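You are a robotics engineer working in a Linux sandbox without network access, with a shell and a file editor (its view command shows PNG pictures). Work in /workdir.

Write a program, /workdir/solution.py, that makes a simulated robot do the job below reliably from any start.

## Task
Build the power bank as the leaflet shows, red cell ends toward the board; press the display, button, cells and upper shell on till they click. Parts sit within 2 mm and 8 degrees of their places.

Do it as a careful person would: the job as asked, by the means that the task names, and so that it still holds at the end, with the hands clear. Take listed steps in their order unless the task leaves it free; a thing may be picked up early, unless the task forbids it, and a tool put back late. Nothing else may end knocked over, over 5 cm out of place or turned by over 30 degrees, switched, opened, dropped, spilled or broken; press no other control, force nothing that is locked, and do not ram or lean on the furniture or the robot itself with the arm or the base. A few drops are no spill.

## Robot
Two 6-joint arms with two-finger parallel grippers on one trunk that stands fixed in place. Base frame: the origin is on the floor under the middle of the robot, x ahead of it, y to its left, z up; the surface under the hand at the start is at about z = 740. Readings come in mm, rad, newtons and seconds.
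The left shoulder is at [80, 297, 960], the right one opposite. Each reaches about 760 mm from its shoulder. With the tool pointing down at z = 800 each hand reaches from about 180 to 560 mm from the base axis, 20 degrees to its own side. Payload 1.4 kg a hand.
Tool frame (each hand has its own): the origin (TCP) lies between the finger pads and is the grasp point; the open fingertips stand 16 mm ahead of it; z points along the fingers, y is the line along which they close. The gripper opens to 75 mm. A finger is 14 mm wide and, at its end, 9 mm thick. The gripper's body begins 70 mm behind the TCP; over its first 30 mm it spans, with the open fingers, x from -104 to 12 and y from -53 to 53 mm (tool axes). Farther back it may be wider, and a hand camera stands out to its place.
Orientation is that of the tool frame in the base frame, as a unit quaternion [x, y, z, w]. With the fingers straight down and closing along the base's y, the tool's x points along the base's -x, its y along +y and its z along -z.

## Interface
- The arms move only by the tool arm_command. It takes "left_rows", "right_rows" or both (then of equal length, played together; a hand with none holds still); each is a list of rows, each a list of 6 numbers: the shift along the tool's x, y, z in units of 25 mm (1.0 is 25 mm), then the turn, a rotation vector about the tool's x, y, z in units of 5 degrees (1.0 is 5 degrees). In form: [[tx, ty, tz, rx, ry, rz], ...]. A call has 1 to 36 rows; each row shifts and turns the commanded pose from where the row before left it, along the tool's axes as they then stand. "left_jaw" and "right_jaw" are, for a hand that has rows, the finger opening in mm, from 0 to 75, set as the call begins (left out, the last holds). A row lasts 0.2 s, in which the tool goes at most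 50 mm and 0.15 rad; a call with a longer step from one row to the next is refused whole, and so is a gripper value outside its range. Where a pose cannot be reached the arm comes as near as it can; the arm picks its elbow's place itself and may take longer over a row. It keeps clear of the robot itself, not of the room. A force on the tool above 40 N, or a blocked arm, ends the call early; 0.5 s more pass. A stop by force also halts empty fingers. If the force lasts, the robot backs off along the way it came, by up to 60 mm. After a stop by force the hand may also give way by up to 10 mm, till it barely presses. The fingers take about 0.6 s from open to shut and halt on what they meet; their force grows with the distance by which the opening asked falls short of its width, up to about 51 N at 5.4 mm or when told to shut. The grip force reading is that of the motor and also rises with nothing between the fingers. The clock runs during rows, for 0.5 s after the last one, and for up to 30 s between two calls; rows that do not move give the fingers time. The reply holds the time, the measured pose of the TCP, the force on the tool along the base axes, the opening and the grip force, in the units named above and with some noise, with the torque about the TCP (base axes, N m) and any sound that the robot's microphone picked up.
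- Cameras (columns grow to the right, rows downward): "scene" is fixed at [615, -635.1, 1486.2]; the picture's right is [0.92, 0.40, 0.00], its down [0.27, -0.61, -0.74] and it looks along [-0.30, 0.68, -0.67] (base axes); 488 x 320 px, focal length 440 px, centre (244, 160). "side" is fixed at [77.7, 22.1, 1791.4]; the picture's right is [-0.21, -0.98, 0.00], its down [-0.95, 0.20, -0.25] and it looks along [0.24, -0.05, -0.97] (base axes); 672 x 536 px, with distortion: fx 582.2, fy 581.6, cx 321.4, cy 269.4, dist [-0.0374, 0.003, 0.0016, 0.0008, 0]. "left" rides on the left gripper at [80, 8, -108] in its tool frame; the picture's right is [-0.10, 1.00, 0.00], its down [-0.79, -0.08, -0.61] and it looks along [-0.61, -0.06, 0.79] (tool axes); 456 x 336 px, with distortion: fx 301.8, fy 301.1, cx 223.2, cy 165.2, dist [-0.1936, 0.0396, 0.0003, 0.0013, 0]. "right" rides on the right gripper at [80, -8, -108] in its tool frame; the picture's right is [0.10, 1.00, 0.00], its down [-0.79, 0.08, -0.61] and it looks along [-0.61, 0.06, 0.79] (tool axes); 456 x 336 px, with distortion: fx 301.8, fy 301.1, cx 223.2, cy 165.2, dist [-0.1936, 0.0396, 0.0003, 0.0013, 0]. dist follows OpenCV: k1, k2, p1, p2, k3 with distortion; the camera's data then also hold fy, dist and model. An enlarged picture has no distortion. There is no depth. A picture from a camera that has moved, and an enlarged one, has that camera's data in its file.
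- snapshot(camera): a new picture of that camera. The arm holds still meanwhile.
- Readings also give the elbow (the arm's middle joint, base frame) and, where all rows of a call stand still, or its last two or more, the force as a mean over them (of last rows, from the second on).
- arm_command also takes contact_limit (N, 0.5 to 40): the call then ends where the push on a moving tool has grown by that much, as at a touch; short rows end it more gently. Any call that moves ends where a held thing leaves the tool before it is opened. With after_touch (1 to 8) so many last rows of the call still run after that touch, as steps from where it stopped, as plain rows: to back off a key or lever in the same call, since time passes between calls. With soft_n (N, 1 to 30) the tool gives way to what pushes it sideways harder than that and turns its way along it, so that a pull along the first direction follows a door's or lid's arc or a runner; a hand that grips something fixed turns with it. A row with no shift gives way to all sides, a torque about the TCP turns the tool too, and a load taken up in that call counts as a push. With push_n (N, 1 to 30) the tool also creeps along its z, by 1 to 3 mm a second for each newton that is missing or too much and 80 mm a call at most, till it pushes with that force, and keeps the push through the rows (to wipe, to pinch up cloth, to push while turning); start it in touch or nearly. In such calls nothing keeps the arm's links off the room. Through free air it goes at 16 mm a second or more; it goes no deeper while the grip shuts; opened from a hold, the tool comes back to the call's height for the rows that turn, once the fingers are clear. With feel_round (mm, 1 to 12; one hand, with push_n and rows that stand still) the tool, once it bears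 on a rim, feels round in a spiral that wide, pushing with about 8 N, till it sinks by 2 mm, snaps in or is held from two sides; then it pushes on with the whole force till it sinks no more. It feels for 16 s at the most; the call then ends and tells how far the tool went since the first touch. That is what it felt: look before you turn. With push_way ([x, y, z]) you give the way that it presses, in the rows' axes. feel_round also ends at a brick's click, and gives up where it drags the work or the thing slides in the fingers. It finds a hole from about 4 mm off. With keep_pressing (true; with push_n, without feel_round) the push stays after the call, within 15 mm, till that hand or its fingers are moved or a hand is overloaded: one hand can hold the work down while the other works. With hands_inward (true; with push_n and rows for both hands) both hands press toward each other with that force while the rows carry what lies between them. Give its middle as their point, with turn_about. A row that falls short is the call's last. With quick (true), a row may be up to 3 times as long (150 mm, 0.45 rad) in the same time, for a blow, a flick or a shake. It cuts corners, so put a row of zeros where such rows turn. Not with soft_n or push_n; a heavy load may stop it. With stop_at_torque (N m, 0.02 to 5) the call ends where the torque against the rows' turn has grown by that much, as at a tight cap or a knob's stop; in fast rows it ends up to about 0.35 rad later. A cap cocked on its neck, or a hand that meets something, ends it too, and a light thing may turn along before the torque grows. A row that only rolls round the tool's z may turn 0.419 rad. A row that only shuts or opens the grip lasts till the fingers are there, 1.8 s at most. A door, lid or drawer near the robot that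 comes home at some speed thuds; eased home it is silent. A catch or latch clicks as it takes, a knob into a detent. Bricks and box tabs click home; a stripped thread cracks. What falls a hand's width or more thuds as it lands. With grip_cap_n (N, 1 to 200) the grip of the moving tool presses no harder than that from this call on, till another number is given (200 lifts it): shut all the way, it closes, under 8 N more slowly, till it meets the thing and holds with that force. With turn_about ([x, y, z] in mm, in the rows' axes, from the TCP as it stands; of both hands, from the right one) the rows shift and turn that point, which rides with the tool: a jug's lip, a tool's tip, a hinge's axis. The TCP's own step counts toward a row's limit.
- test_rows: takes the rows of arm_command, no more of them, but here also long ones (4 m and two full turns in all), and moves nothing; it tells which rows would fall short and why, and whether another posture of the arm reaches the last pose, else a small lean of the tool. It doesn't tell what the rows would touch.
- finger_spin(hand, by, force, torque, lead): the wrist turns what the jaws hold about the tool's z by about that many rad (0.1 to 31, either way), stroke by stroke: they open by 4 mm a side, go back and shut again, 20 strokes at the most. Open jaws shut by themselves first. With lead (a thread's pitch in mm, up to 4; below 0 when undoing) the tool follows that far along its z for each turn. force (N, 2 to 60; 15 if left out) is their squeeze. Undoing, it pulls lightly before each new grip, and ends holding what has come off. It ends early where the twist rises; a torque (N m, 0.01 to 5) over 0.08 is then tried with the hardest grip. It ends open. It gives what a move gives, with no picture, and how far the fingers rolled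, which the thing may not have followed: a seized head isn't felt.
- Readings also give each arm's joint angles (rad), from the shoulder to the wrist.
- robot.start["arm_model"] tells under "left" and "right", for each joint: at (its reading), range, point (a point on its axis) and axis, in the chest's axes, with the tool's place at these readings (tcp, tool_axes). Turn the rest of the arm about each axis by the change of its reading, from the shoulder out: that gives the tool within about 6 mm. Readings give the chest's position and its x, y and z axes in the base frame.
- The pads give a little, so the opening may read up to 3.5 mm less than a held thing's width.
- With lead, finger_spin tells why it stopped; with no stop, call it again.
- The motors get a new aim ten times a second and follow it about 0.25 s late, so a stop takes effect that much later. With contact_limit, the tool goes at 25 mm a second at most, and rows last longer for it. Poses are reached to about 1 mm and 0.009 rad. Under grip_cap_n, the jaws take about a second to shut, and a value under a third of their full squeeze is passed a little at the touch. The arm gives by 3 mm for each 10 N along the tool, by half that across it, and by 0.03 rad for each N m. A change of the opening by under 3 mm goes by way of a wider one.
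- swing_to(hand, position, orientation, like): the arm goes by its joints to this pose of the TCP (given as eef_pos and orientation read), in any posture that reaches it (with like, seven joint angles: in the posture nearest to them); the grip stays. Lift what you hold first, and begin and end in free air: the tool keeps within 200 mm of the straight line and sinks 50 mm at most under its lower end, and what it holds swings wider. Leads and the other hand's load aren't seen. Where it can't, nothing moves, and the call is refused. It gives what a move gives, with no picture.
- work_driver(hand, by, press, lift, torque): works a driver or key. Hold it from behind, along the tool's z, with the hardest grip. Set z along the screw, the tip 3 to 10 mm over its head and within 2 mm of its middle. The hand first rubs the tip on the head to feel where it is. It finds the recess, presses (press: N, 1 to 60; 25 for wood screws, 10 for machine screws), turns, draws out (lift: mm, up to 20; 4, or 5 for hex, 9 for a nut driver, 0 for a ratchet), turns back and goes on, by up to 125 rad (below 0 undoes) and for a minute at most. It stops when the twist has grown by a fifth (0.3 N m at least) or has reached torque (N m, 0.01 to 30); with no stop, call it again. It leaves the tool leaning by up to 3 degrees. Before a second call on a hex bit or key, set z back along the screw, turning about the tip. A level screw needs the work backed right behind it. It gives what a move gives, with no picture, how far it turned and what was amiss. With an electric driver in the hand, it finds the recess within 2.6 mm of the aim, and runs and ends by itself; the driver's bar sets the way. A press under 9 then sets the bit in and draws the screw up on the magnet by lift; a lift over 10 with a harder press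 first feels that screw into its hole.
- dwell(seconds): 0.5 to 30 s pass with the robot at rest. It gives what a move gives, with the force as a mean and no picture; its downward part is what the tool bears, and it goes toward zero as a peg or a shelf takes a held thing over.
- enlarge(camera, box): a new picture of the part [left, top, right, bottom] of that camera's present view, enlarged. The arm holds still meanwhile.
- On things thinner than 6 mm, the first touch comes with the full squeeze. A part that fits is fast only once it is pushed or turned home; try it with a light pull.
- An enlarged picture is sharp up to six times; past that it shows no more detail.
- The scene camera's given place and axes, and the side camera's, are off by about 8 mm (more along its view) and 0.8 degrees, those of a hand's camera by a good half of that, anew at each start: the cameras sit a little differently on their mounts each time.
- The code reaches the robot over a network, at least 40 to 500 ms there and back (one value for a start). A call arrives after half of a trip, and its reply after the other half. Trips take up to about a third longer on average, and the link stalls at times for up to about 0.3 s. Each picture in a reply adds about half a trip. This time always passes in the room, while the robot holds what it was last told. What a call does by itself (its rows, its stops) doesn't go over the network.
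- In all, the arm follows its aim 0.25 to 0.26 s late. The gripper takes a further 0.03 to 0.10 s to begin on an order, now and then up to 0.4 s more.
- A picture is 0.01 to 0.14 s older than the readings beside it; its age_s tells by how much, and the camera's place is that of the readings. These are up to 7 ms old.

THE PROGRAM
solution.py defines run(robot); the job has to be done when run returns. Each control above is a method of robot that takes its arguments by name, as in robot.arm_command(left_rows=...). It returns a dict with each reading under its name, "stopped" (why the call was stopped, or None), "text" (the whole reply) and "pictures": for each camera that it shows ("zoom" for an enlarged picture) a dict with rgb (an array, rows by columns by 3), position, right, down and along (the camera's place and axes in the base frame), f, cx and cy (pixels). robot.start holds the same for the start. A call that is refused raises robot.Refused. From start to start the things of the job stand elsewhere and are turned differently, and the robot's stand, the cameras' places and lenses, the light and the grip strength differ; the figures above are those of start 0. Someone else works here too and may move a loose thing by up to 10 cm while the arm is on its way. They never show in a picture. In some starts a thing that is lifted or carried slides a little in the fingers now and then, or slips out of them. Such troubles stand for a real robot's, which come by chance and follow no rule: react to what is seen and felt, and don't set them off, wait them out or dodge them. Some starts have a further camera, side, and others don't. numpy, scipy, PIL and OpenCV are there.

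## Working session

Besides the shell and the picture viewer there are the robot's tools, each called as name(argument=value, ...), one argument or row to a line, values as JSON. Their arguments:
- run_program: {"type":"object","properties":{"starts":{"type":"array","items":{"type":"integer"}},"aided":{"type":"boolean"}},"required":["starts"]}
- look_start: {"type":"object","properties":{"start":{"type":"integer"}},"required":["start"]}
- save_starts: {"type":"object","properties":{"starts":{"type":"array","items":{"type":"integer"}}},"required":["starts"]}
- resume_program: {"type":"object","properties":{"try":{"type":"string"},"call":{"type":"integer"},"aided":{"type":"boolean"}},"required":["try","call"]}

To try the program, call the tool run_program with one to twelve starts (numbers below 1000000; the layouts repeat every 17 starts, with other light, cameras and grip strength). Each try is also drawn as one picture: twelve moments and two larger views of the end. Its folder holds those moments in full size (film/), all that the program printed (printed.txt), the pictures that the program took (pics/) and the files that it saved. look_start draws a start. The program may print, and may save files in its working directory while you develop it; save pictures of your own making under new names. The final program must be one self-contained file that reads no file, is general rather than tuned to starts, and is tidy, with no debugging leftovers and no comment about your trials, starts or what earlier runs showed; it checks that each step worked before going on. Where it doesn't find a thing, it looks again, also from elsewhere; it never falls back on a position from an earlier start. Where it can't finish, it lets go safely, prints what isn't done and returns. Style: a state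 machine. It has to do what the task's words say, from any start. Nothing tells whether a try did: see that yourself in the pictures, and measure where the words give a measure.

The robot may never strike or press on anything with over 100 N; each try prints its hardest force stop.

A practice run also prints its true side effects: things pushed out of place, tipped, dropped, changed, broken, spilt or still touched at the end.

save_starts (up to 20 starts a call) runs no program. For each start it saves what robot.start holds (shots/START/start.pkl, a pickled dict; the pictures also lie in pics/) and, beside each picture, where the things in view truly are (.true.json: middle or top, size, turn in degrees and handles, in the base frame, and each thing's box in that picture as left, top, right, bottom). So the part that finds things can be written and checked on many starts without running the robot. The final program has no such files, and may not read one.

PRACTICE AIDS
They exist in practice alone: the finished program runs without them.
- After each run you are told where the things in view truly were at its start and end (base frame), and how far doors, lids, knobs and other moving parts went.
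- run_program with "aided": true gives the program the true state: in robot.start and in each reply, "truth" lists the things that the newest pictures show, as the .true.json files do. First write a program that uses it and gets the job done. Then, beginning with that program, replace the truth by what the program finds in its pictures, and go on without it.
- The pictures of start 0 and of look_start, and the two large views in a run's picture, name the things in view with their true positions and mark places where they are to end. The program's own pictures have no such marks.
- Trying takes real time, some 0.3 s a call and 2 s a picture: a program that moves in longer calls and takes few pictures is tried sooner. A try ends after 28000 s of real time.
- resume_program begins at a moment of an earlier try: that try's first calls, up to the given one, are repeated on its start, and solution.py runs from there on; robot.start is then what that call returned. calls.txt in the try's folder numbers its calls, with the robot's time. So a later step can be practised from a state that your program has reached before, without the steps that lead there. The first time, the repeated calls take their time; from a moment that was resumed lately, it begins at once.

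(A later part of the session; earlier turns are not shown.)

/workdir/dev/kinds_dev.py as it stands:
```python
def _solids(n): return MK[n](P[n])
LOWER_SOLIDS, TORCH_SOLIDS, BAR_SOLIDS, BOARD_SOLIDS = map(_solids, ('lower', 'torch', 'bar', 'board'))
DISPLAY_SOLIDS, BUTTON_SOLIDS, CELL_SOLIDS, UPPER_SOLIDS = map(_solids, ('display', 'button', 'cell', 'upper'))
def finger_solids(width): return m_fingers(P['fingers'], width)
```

View /workdir/tmp/a.png

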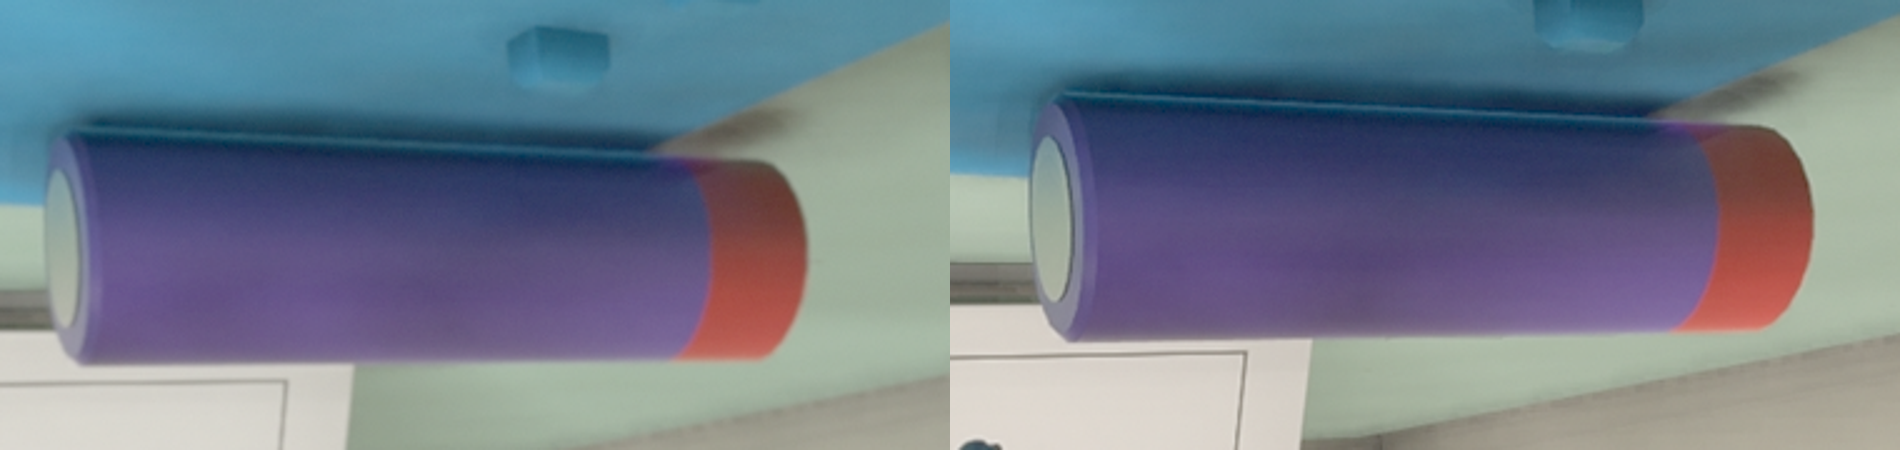

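```bash
cd /workdir; wc -l src/*.py; ls dev; cat dev/build.py; cat dev/hooks.py; cat dev/far.py
```

```text
    97 src/10_geom.py
    96 src/20_shapes.py
   104 src/23_kinds.py
    36 src/25_palette.py
   242 src/30_vision.py
    74 src/40_belief.py
   249 src/50_arm.py
   201 src/60_world.py
   261 src/65_search.py
   156 src/70_room.py
   237 src/80_plan.py
   396 src/90_job.py
  2149 total
P.json
a3.pkl
a3.py
a4.pkl
a4.py
aided.py
b1.py
b2.py
b3.py
base0.py
build.py
cmds.py
data.py
e1.py
e2.py
e3.py
e4.py
e5.py
e6.py
e7.py
e8.py
ed.py
f1.pkl
f1.py
far.py
gather.py
hooks.py
k2.py
k3.py
kin.py
kinds_dev.py
lib.py
map.py
n.sh
ov.py
p1.py
p2.py
p3.py
pal1.py
pal2.py
pal3.py
params.py
recs.py
rect.py
replay.py
s.py
snap.py
solution_021.py
survey_only.py
t1.py
t10.py
t11.py
t12.py
t13.py
t14.py
t15.py
t16.py
t17.py
t18.py
t19.py
t2.py
t20.py
t21.py
t22.py
t23.py
t3.py
t4.py
t5.py
t6.py
t7.py
t8.py
t9.py
tones.pkl
"""build.py [extra files]: src + dev models + extras -> solution.py"""
import glob,sys,json,os
def source(extras=()):
    out=''
    for f in sorted(glob.glob('/workdir/src/*.py')):
        if f.endswith('23_kinds.py') and not os.path.exists('/workdir/src/22_models.py'):
            out+=open('/workdir/dev/params.py').read()+'\nfor _k,_v in %r.items(): P[_k].update({a:b for a,b in _v.items() if a in P[_k]})\n'%json.load(open('/workdir/dev/P.json'))+open('/workdir/dev/kinds_dev.py').read()
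        out+=open(f).read()
    for f in extras: out+='\n'+open(f).read()
    return out
if __name__=='__main__':
    s=source(sys.argv[1:]).rstrip('\n')+'\n';compile(s,'solution.py','exec');open('/workdir/solution.py','w').write(s)
# ---- development hooks ----
import pickle, time, os, traceback
NAMES={'white lower shell':LOWER,'black contact bar':BAR,'yellow torch module':TORCH,'green charger board':BOARD,'blue charge display':DISPLAY,'red button cap':BUTTON,'purple cell':CELL,'grey upper shell':UPPER}
DEV=dict(calls=0,n=0,truth=[],log=[],replies=[],t0=time.time());NOTES=open('notes.txt','w')
def note(*a):
    def f(x):
        if isinstance(x,np.ndarray) and x.shape==(6,): return '[%.1f %.1f %.1f | %.1f %.1f %.1f]'%(*x[:3],*x[3:]/DEG)
        if isinstance(x,np.ndarray): return str(np.round(x,1).tolist())
        return '%.2f'%x if isinstance(x,float) else str(x)
    NOTES.write('%d %s\n'%(DEV['calls'],' '.join(map(f,a))));NOTES.flush()
class Proxy:
    def __init__(s,robot): s.robot=robot;s.start=robot.start;s.Refused=robot.Refused;DEV['truth']=robot.start.get('truth',[])
    def __getattr__(s,name):
        def call(**k):
            if DEV['calls']>DEV.get('cap',1100): raise RuntimeError('call cap')
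            try: r=getattr(s.robot,name)(**k)
            except s.Refused as e:
                DEV['calls']+=1;DEV['replies'].append(('refused',k,str(e)));note('REFUSED',name,str(e)[:200]);raise
            DEV['calls']+=1
            DEV['replies'].append((name,k,dict(r,pictures={c:{a:b for a,b in p.items() if a!='rgb'} for c,p in r.get('pictures',{}).items()})))
            if r.get('truth'):DEV['truth']=r['truth']
            extra=[l for l in r['text'].split('\n') if l and not l.startswith(('left_','right_','time_s','chest','left joints','right joints','truth','head pan','stops so far'))]
            if extra and name!='enlarge' and 'every row is in' not in r['text'] or any('heard' in l for l in extra):note('REPLY',r.get('stopped'),[l[:150] for l in extra])
            return r
        return call
def overlay(pic,items,others=(),text=''):
    im=np.clip(pic.rgb,0,255).astype('u1')
    for shape,T in items:
        o=find_outline(pic,shape,T,others)
        if not len(o.points): continue
        off,cl=find_edges(pic,o,3)
        for p,a,c in zip(o.pixels,off,cl):
            cv2.circle(im,tuple(int(round(v*16)) for v in p),12,(0,255,0) if abs(a)<1.3 and c>.15 else (255,0,255),-1,cv2.LINE_AA,4)
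    cv2.putText(im,text,(4,14),0,0.5,(255,255,0),1)
    return im
def save_overlay(picture,shape,T,others,name,text):
    DEV['n']+=1;cv2.imwrite('m%03d_%d_%s.jpg'%(DEV['calls'],DEV['n'],name[:3]),overlay(picture,[(shape,T)],others,'%d %s %s'%(DEV['calls'],name,text))[...,::-1])
def record(world,arm,thing,picture,fit,ok,what):
    DEV['log'].append(dict(call=DEV['calls'],what=what,kind=thing.kind.name,ok=ok,support=fit.support,side=arm.side,balance=arm.balance,f=picture.f,centre=picture.centre,eye=picture.eye,T=fit.T,width=arm.width,hand=arm.pose(),me=world.things.index(thing),
        seated=[world.things.index(t) for t in world.seated.values()],
        things=[(t.kind.name,t.pose(),'arm' if isinstance(t.carrier,Arm) else 'shell' if t.carrier else None) if t.known else None for t in world.things]))
_fit=fit_shape
def fit_shape(picture,shape,T,prior,spread,others=(),*a,**k):
    f=_fit(picture,shape,T,prior,spread,others,*a,**k);DEV['fit']=(f,shape,others,prior);DEV['fits']=DEV.get('fits',[])[-3:]+[f];return f
_take=World.take_in
def take_in(self,arm,thing,picture,fit):
    f,shape,others,prior=DEV['fit']
    save_overlay(picture,shape,fit.T,others,thing.kind.name,'%.2f %d'%(fit.support,fit.count));record(self,arm,thing,picture,fit,True,'take')
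    note('  see',thing.kind.name,fit.support,fit.count,twist(inv(prior)@fit.T))
    _take(self,arm,thing,picture,fit)
World.take_in=take_in
_measure=World.measure
def measure(self,arm,thing,picture,*a,**k):
    ok=_measure(self,arm,thing,picture,*a,**k)
    if not ok:
        f,shape,others,prior=DEV['fit'];f=max(DEV['fits'][-2:],key=lambda f:f.support)
        save_overlay(picture,shape,f.T,others,thing.kind.name,'FAIL %.2f %d'%(f.support,f.count));record(self,arm,thing,picture,f,False,'measure')
        note('UNSEEN',thing.kind.name,f.support,f.count,twist(inv(prior)@f.T))
    return ok
World.measure=measure
_rec=recognise
def recognise(picture,kind,shape,point,others,tumbled=False):
    m=_rec(picture,kind,shape,point,others,tumbled)
    note('  rec',kind.name+'*'*tumbled,m.sure(),float(m.likeness),m.fit.support,m.fit.count,float(m.in_view),apply(m.fit.T,shape.middle),kind.face_down(m.fit.T))
    if not m.sure() and m.likeness>-1: save_overlay(picture,shape,m.fit.T,others,kind.name,'NO %.2f %.2f'%(m.likeness,m.fit.support))
    return m
_choose=Job.choose
def choose(self):
    if not DEV.get('listed') and self.room.drawn and not self.missing():
        DEV['listed']=True
        for t in self.world.things: note('THING',t.kind.name,*((t.middle(),heading(t.pose()[:3,0])/DEG,t.kind.face_down(t.pose())) if t.known else ['MISSING']))
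        if DEV.get('survey_only'): return None
    return _choose(self)
Job.choose=choose
def run(robot):
    job=Job(Proxy(robot));DEV['job']=job
    try: job.run()
    except Exception: note(traceback.format_exc());print('CRASH',traceback.format_exc()[-300:])
    finally:
        for a in job.world.arms: note(a.side,'offsets',(a.offsets.value*1000).round().tolist(),'sag',a.sag.value*1000)
        note('real time',time.time()-DEV['t0']);pickle.dump(DEV['log'],open('log.pkl','wb'));pickle.dump((robot.start,DEV['replies']),open('replies.pkl','wb'))
# ---- fetch only the far parts ----
_choose2=Job.choose
def choose2(self):
    if self.missing() or not self.room.drawn or self.holding() or self.unconfirmed() and self.tries[0,'study']<2: return _choose2(self)
    def R(t): return min(np.linalg.norm(t.middle()[:2]-(60,s*300)) for s in (1,-1))
    far=[t for t in self.world.riders(None) if R(t)>DEV.get('R',680) and t.kind not in (LOWER,UPPER) and self.tries[0,id(t)]<5]
    if not far: return self.finish
    thing=min(far,key=R);self.tries[0,id(thing)]+=1
    steps=STEPS[[k for k,_ in STEPS].index(thing.kind):]
    self.move=self.planner.plan([thing],steps);self.move.direct=False
    g=self.move.grasp
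    note("MOVE", self.move.thing.kind.name, self.move.arm.side, "r" if g.rough else self.move.thing.kind.grasps.index(g), self.move.direct, self.move.cost)
    note('  plan',thing.middle(),'w %.0f c %.1f'%(g.width,g.cost),(joints_for(self.grip_pose(),self.move.arm.sign)*100).round().tolist())
    if self.move.cost>HOPELESS: self.tries[0,id(thing)]=9;return self.choose
    thing=self.move.thing
    alike = inv(thing.pose()) @ self.move.origin
    self.world.belief.assign(thing.node, lambda: thing.node.value @ alike)
    return self.approach
Job.choose=choose2
_aside=Job.set_aside
def aside(self):
    keep=globals()['STEPS'];globals()['STEPS']=keep[[k for k,_ in keep].index(self.move.thing.kind):]
    try: return _aside(self)
    finally: globals()['STEPS']=keep
Job.set_aside=aside
```

```bash
cd /workdir; cat src/90_job.py
```

```text
# ---------------------------------------------------------------------------
# The job, as a state machine: each state is a method that returns the next one
# ---------------------------------------------------------------------------

GENTLE_FORCE, GRIP_FORCE = 5.0, 20.0
SEAT_TOLERANCE = 1.5
PARK, PARK_LEAN = (300, 295, 1160), 48 * DEG
# Rounds of poses from which the left hand looks over the bench: position, yaw and lean. The right hand mirrors them.
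SURVEYS = ((((220, 110, 980), 40, 8), ((260, 170, 1000), 0, -6), ((390, 170, 1000), 0, 0), ((465, 150, 1000), 0, 16)),
           (((240, 290, 980), -25, 6), ((220, 100, 970), 45, 8), ((310, 130, 980), 45, 10), ((470, 160, 990), 15, 18)),
           (((200, 230, 940), 0, -8), ((260, 20, 970), -40, 14), ((380, 190, 970), 45, 14), ((390, 190, 960), 25, 12)),
           (((290, 40, 970), -25, -8), ((270, 280, 970), 15, -8), ((410, 270, 980), 10, 6), ((430, 30, 980), -20, 8)))
# Where a part does not go in, it is tried so many mm off along the tool's x and y.
NUDGES = ((0, 0), (0, 0), (1, 0), (-1, 0), (0, 0.8), (0, -0.8), (2, 0), (-2, 0))


def parked(arm):
    return hand_pose(np.multiply(PARK, (1, arm.sign, 1)), 0, PARK_LEAN)


class NoWay(Blocked):
    """A move was not begun, as the arm could not have followed it."""


class Dropped(Exception):
    """The part has left the fingers."""


class Job:
    def __init__(self, robot):
        self.robot, self.world, self.room = robot, World(robot), Room()
        self.finder, self.planner = Finder(self.world), Planner(self.world, self.room)
        self.shell, self.seated = self.world.shell, self.world.seated
        self.busy = None        # the arm that is out over the bench
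        self.move = None
        self.tries = Counter()
        self.trouble = None

    def run(self):
        state = self.start
        while state is not None:
            try:
                state = state()
            except (Blocked, Dropped, self.robot.Refused) as trouble:
                print(f"Interrupted: {trouble}")
                stops, state = self.count("stop"), self.recover
                if stops >= 12:
                    self.trouble = "the arms are stopped again and again"
                if stops >= 18:
                    break
        left = ", ".join(kind.name for kind, _ in STEPS[len(self.seated):])
        print(f"Not done, as {self.trouble}. Still to be fitted: {left}." if left else "The power bank is built.")

    # -- Helpers --------------------------------------------------------------

    def count(self, what):
        """Counts a try of something in the present step; gives the number of tries before it."""
        self.tries[len(self.seated), what] += 1
        return self.tries[len(self.seated), what] - 1

    def stop(self, reason):
        self.trouble = reason
        return self.finish

    def holding(self):
        return self.move is not None and self.move.thing.carrier is self.move.arm

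    def slipped(self):
        return self.holding() and self.move.arm.width < (2 if self.move.grasp.rough else self.move.width - 2.5)

    def missing(self):
        """The kinds to be sought: at the beginning all that lack a part, later those that the step cannot do without."""
        if not self.seated and self.tries[0, "survey"] <= 2:
            return [thing.kind for thing in self.world.things if not thing.known]
        return [kind for kind in (LOWER, STEPS[len(self.seated)][0]) if not any(t.known for t in self.world.loose(kind))]

    def unconfirmed(self):
        kinds = {LOWER, UPPER} & {LOWER, STEPS[len(self.seated)][0]}
        return [thing for thing in self.world.riders(None) if thing.kind in kinds and not thing.confirmed]

    def seat(self, height=0.0):
        return self.shell.pose() @ shift(z=height) @ STEPS[len(self.seated)][1]

    def hand_for(self, T):
        """The pose of the hand that holds its part at T."""
        return T @ inv(self.move.thing.node.value)

    def grip_pose(self, lift=0.0):
        """The hand's pose for the planned grasp, or so far over it."""
        thing, grasp = self.move.thing, self.move.grasp
        return shift(z=lift) @ workable((thing.pose() @ grasp.G)[None], grasp.width, thing.points()[:, 2].min())[0][0]

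    def park(self):
        if self.busy is not None:
            self.travel(self.busy, parked(self.busy))
        self.busy = None

    def travel(self, arm, goal, width=None, onward=None):
        """Brings a hand to a goal, from which it may have to go on to another pose, and opens it."""
        if self.busy is not arm:
            self.park()
        self.busy, arm.trim = arm, arm.trim / 2
        ways = ([arm.aim(T) for T in route] for route in self.planner.routes(arm, goal))
        way = next((way for way in ways if arm.can_follow(way, onward)), None)
        if way is None:
            self.planner.failures.append((arm, goal))
            raise NoWay(f"the {arm.side} arm finds no way")
        arm.send(way + way[-1:], **({} if width is None else {arm.side + "_jaw": float(min(width, OPEN))}))

    def look_from(self, arm, view):
        self.travel(arm, view, None if self.world.riders(arm) else OPEN)
        picture = arm.picture()
        if not arm.knows_fingers and not self.world.riders(arm):
            self.world.find_fingers(arm, picture)
            tips = apply(arm.pose(), box(0, (0, 6), both(42), (-14, 16))[1])
            arm.knows_fingers = self.world.find_fingers(arm, arm.picture(tips, 3))
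        self.room.add(arm, picture)
        self.finder.spot(arm, picture)

    def align(self, wanted, look, points, tolerance):
        """Settles the hand on the pose wanted() till, after look(), these points of the hand are near enough."""
        arm = self.move.arm
        for attempt in range(12):
            arm.settle(wanted())
            if not look():
                return False
            error = np.linalg.norm((apply(arm.pose(), points) - apply(wanted(), points))[:, :2], axis=1).max()
            note("align", attempt, error, twist(inv(wanted()) @ arm.pose()))
            arm.retrim(1.0 if error > 3 else max(1 / (1 + 0.7 * attempt), 0.35))
            if error < tolerance * (1 + attempt / 6):
                return True
        return False

    def release_height(self):
        """How far over its seat the part has to be let go, for the fingertips to clear what is in the shell."""
        across = self.move.arm.width / 2 + np.arange(1, FINGER_THICKNESS + 1.5)
        tips = [FINGERTIP + (x, y, 0) for x in np.linspace(*both(FINGER_WIDTH / 2), 15) for y in (*across, *-across)]
        tips = apply(inv(self.shell.pose()) @ self.hand_for(self.seat()), tips)
        sky = tips[0] + 1e5 * Z
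        sunk = (1 - self.world.whole_shape(self.shell).cast(sky, tips - sky)[0].min()) * 1e5
        return max(self.move.thing.kind.release, sunk)

    def see_load(self, picture=None):
        """Feels and looks whether the part is still held as it was; tells whether it can go into the shell so."""
        thing, arm, grasp = self.move.thing, self.move.arm, self.move.grasp
        if self.slipped():
            raise Dropped(f"the {thing.kind.name} slipped out")
        seen = picture is not None and self.world.measure(arm, thing, picture, 6)
        if not (seen or self.world.see(arm, thing) or self.world.see(arm, thing, 16)):
            return False
        slid = apply(inv(thing.node.value), FINGERTIP) - apply(grasp.G, FINGERTIP)
        note("in hand", slid, rotvec(thing.node.value @ grasp.G) / DEG, self.release_height() if self.move.direct else "")
        return (self.move.direct and np.abs(slid).max() < 6 and slid[2] < 2.5
                and np.linalg.norm(rotvec(thing.node.value @ grasp.G)) < 0.3 and self.release_height() < thing.kind.entry - 2.5)

    def see_load_and_seat(self):
        thing, arm = self.move.thing, self.move.arm
        around = apply(self.seat(), box(0, both(32), both(32), (0, 10))[1])
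        picture = arm.picture(np.vstack([around, thing.points()]), 6)
        return self.see_load(picture) and self.world.measure(arm, self.shell, picture, 4)

    def let_go(self, play):
        thing, arm = self.move.thing, self.move.arm
        arm.jaws(arm.width + 1 + 2 * play)
        thing.hand_to(None)
        thing.loosen(2, 0.1, 1)
        self.rise()

    def rise(self):
        """Lifts the empty fingers straight out and clear of all things, then opens them to clear the view."""
        arm = self.move.arm
        arm.lift_to(arm.pose()[2, 3] + max(self.planner.clearance().lift(arm.pose(), OPEN), 16))
        arm.jaws(OPEN)

    def shun(self):
        """Makes the next plans avoid the pose in which the hand is."""
        self.planner.failures.append((self.busy, self.busy.pose()))
        return self.choose

    # -- States ---------------------------------------------------------------

    def start(self):
        for arm in self.world.arms:
            self.busy = arm
            arm.swing(parked(arm))
        self.busy = None
        return self.survey

    def survey(self):
        """Looks over the whole bench; later, where there are leads and elsewhere, till what is missing has been found."""
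        first, number = not self.room.drawn, self.count("survey")
        if number > 2 * len(SURVEYS):
            return self.stop(f"the {self.missing()[0].name} was not found")
        views = [] if first else [self.planner.view_of(place) for place in self.finder.best_leads(self.missing())]
        views += [(arm, hand_pose(np.multiply(position, (1, arm.sign, 1)), yaw * arm.sign * DEG, lean * DEG))
                  for arm in sorted(self.world.arms, key=lambda arm: arm is not self.busy)
                  for position, yaw, lean in SURVEYS[number % len(SURVEYS)]]
        for arm, view in views:
            if first or self.missing() and self.planner.clearance().cost(arm, view[None], OPEN)[0] < HOPELESS / 2:
                with contextlib.suppress(NoWay):
                    self.look_from(arm, view)
        self.room.draw([thing for thing in self.world.riders(None) if not self.seated and number < 3])
        return self.choose

    def study(self):
        """Makes sure which way a shell lies, from where all of it shows."""
        thing = self.unconfirmed()[0]
        arm, view = self.planner.view_of(thing.middle())
        self.travel(arm, view, None if self.world.riders(arm) else OPEN)
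        self.finder.confirm(arm, thing)
        return self.choose if thing.confirmed else self.shun

    def choose(self):
        steps = STEPS[len(self.seated):]
        if not steps:
            return self.finish
        if self.missing() or not self.room.drawn:
            return self.survey
        if self.unconfirmed() and self.count("study") < 6:
            return self.study
        if self.holding():
            return self.carry
        kind = steps[0][0]
        if self.count("plan") > 20:
            return self.stop(f"the {kind.name} did not go in")
        things = [thing for thing in self.world.loose(kind) if thing.known]
        inside = [thing for thing in things if (np.abs(apply(inv(self.shell.pose()), thing.middle())) < (98, 30, 60)).all()]
        self.move = self.planner.plan(inside or things, steps)
        awkward = self.planner.shell_costs(self.shell.pose()[None], steps)[0]
        if awkward > AWKWARD and not inside and self.count("shift") < 4:
            better = self.planner.plan([self.shell], steps)
            if better.cost < min(4 * awkward, HOPELESS / 2):
                self.move = better
        thing = self.move.thing
        note("MOVE", thing.kind.name, self.move.arm.side, "r" if self.move.grasp.rough else thing.kind.grasps.index(self.move.grasp), self.move.direct, self.move.cost)
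        if self.move.cost > HOPELESS:
            return self.stop(f"the {kind.name} is out of reach")
        alike = inv(thing.pose()) @ self.move.origin
        self.world.belief.assign(thing.node, lambda: thing.node.value @ alike)
        return self.approach

    def approach(self):
        thing, arm, planned = self.move.thing, self.move.arm, self.grip_pose()
        width = self.move.grasp.width + 36
        self.move.hover = self.planner.clearance().lift(planned, width)
        self.travel(arm, self.grip_pose(self.move.hover) @ shift(z=-33), width, planned)
        if not self.finder.confirm(arm, thing):
            return self.shun if self.count("doubt") else self.choose
        within_reach = np.isfinite(self.planner.clearance().reach_cost(arm, self.grip_pose()))
        return self.grip if within_reach and distance(planned, self.grip_pose()) < 10 else self.choose

    def grip(self):
        thing, arm, grasp = self.move.thing, self.move.arm, self.move.grasp
        if not self.align(lambda: self.grip_pose(self.move.hover), lambda: self.world.see(arm, thing), [FINGERTIP], 1.4):
            return self.shun
        arm.jaws(grasp.width + self.planner.clearance(thing).play(self.grip_pose(), grasp.width))
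        left = arm.lower_to(self.grip_pose()[2, 3])
        note("at grip", twist(inv(self.grip_pose()) @ arm.pose()))
        for force in (GENTLE_FORCE, GRIP_FORCE)[not grasp.rough:] if left < 3 else ():
            arm.jaws(0, force)
        note("width", arm.width)
        if not (2 if grasp.rough else grasp.width - 3.5) < arm.width < grasp.width + 1.5:
            arm.jaws(max(grasp.width, arm.width) + 9)
            thing.loosen(3, 0.15, 0.5)
            self.rise()
            return self.shun
        self.move.width = arm.width
        thing.grip(arm, grasp)
        arm.lift_to(arm.pose()[2, 3] + max(self.move.hover, 20))
        return self.carry

    def carry(self):
        """Brings the part over its seat, if it can go in as it is held."""
        thing, arm = self.move.thing, self.move.arm
        if not (self.see_load() and self.count("carry") < 12
                and self.planner.can_seat(arm, self.hand_for(self.seat()), self.move.grasp.width)):
            return self.set_aside
        over = self.hand_for(self.seat(thing.kind.entry + 35)) @ shift(y=40 * (thing.kind is UPPER))
        self.travel(arm, over, onward=self.hand_for(self.seat()))
        if not self.world.see(arm, self.shell, 10):
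            self.finder.lose(arm, self.shell)
            return self.choose
        return self.insert

    def set_aside(self):
        """Sets the part down on bare bench, to take it anew."""
        thing, arm = self.move.thing, self.move.arm
        self.room.draw([])
        place = self.planner.place_for(self.move, STEPS[len(self.seated):])

        def down(height=0.0):
            T = workable(self.hand_for(place)[None], self.move.grasp.width, BENCH_TOP)[0][0]
            points = np.vstack([apply(thing.node.value, thing.kind.shape.points), TIP_CORNERS])
            return shift(z=BENCH_TOP + height - apply(T, points)[:, 2].min()) @ T

        self.travel(arm, down(40), onward=down())
        self.see_load()
        arm.settle(down(14))
        arm.retrim()
        arm.lower_to(down(-1)[2, 3])
        self.let_go(6)
        if self.trouble:
            return self.finish
        thing.rest(Ground())
        if self.finder.confirm(arm, thing):
            note("set aside", twist(inv(place) @ thing.pose()))
        return self.choose

    def insert(self):
        thing, arm, kind = self.move.thing, self.move.arm, self.move.thing.kind
        nudge = shift(*NUDGES[self.tries[len(self.seated), "miss"] % len(NUDGES)])
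        corners = apply(thing.node.value, kind.shape.corners)

        def over(aside=0.0):
            return self.hand_for(self.seat(kind.entry + HOVER)) @ nudge @ shift(y=aside)

        if kind is UPPER:
            # It hides the lower shell, so the hand lines up beside it and goes the rest of the way by its readings.
            aligned = (self.align(lambda: over(32), self.see_load_and_seat, corners, 2.5)
                       and self.align(over, self.see_load, corners, 1.0))
        else:
            aligned = self.align(over, self.see_load_and_seat, corners, 0.7)
        if not aligned:
            return self.carry
        arm.clicked, release = False, self.release_height()
        left = arm.lower_to(self.hand_for(self.seat(release))[2, 3])
        note("down", left, twist(inv(self.seat()) @ thing.pose()), arm.push, arm.clicked)
        if kind.click and not kind.release:
            arm.press(min(kind.click, 15), self.hand_for(self.seat(-3))[2, 3])
            note("pressed", twist(inv(self.seat()) @ thing.pose()), arm.clicked)
        if not arm.clicked and apply(inv(self.seat(release)), thing.pose()[:3, 3])[2] > 2.5:
            arm.move_down(-kind.entry - HOVER, 4)
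            if self.count("miss") % 5 < 4:
                return self.insert
            self.shun()
            return self.set_aside
        self.let_go(kind.play)
        return self.inspect

    def inspect(self):
        thing, arm, kind = self.move.thing, self.move.arm, self.move.thing.kind
        seat = STEPS[len(self.seated)][1]
        error = self.world.seat_error(arm, thing, seat)
        note("INSPECT", kind.name, error, twist(inv(seat) @ thing.node.value), arm.clicked)
        if arm.clicked if kind.click else error < SEAT_TOLERANCE:
            thing.put(seat, self.shell, np.zeros(6))
            self.seated[len(self.seated)] = thing
            return self.choose
        if error < 6 and self.count("press") % 3 < 2:
            return self.press
        thing.hand_to(None)
        if error == math.inf:
            self.finder.lose(arm, thing)
        return self.choose

    def press(self):
        """Presses on the part with the fingertips."""
        thing, arm, kind = self.move.thing, self.move.arm, self.move.thing.kind
        top = np.array([*apply(self.move.grasp.G, FINGERTIP)[:2], kind.shape.high[2]])
        axes = self.move.grasp.G[:3, :3]
        T = self.seat() @ pose(top, axes) @ shift(*-FINGERTIP) @ shift(x=-5 * (axes[2, 2] > -0.99))
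        proud = max(apply(thing.pose(), top)[2] - apply(self.seat(), top)[2], 0)
        arm.jaws(6 if kind in (CELL, UPPER) else 1)
        self.align(lambda: shift(z=proud + HOVER) @ T, lambda: True, [FINGERTIP], 1.0)
        arm.lower_to(T[2, 3] + 1)
        arm.press(kind.click or 7, T[2, 3] - 4)
        note("fingertips", twist(inv(T) @ arm.pose()), arm.clicked)
        self.rise()
        return self.inspect

    def recover(self):
        arm, dropped = self.busy, self.slipped()
        if dropped:
            self.move.thing.hand_to(None)
        if arm is not None:
            if not dropped:
                self.shun()
            arm.back_off()
        if dropped:
            arm.jaws(OPEN)
            self.finder.lose(arm, self.move.thing)
        elif self.holding():
            self.move.direct = False
        return self.finish if self.trouble else self.choose

    def finish(self):
        if self.holding():
            if self.count("finish") < 3:
                return self.set_aside
            self.move.arm.lower_to(self.move.arm.pose()[2, 3] - self.move.thing.points()[:, 2].min() + BENCH_TOP)
            self.let_go(6)
        self.park()


def run(robot):
    Job(robot).run()
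```

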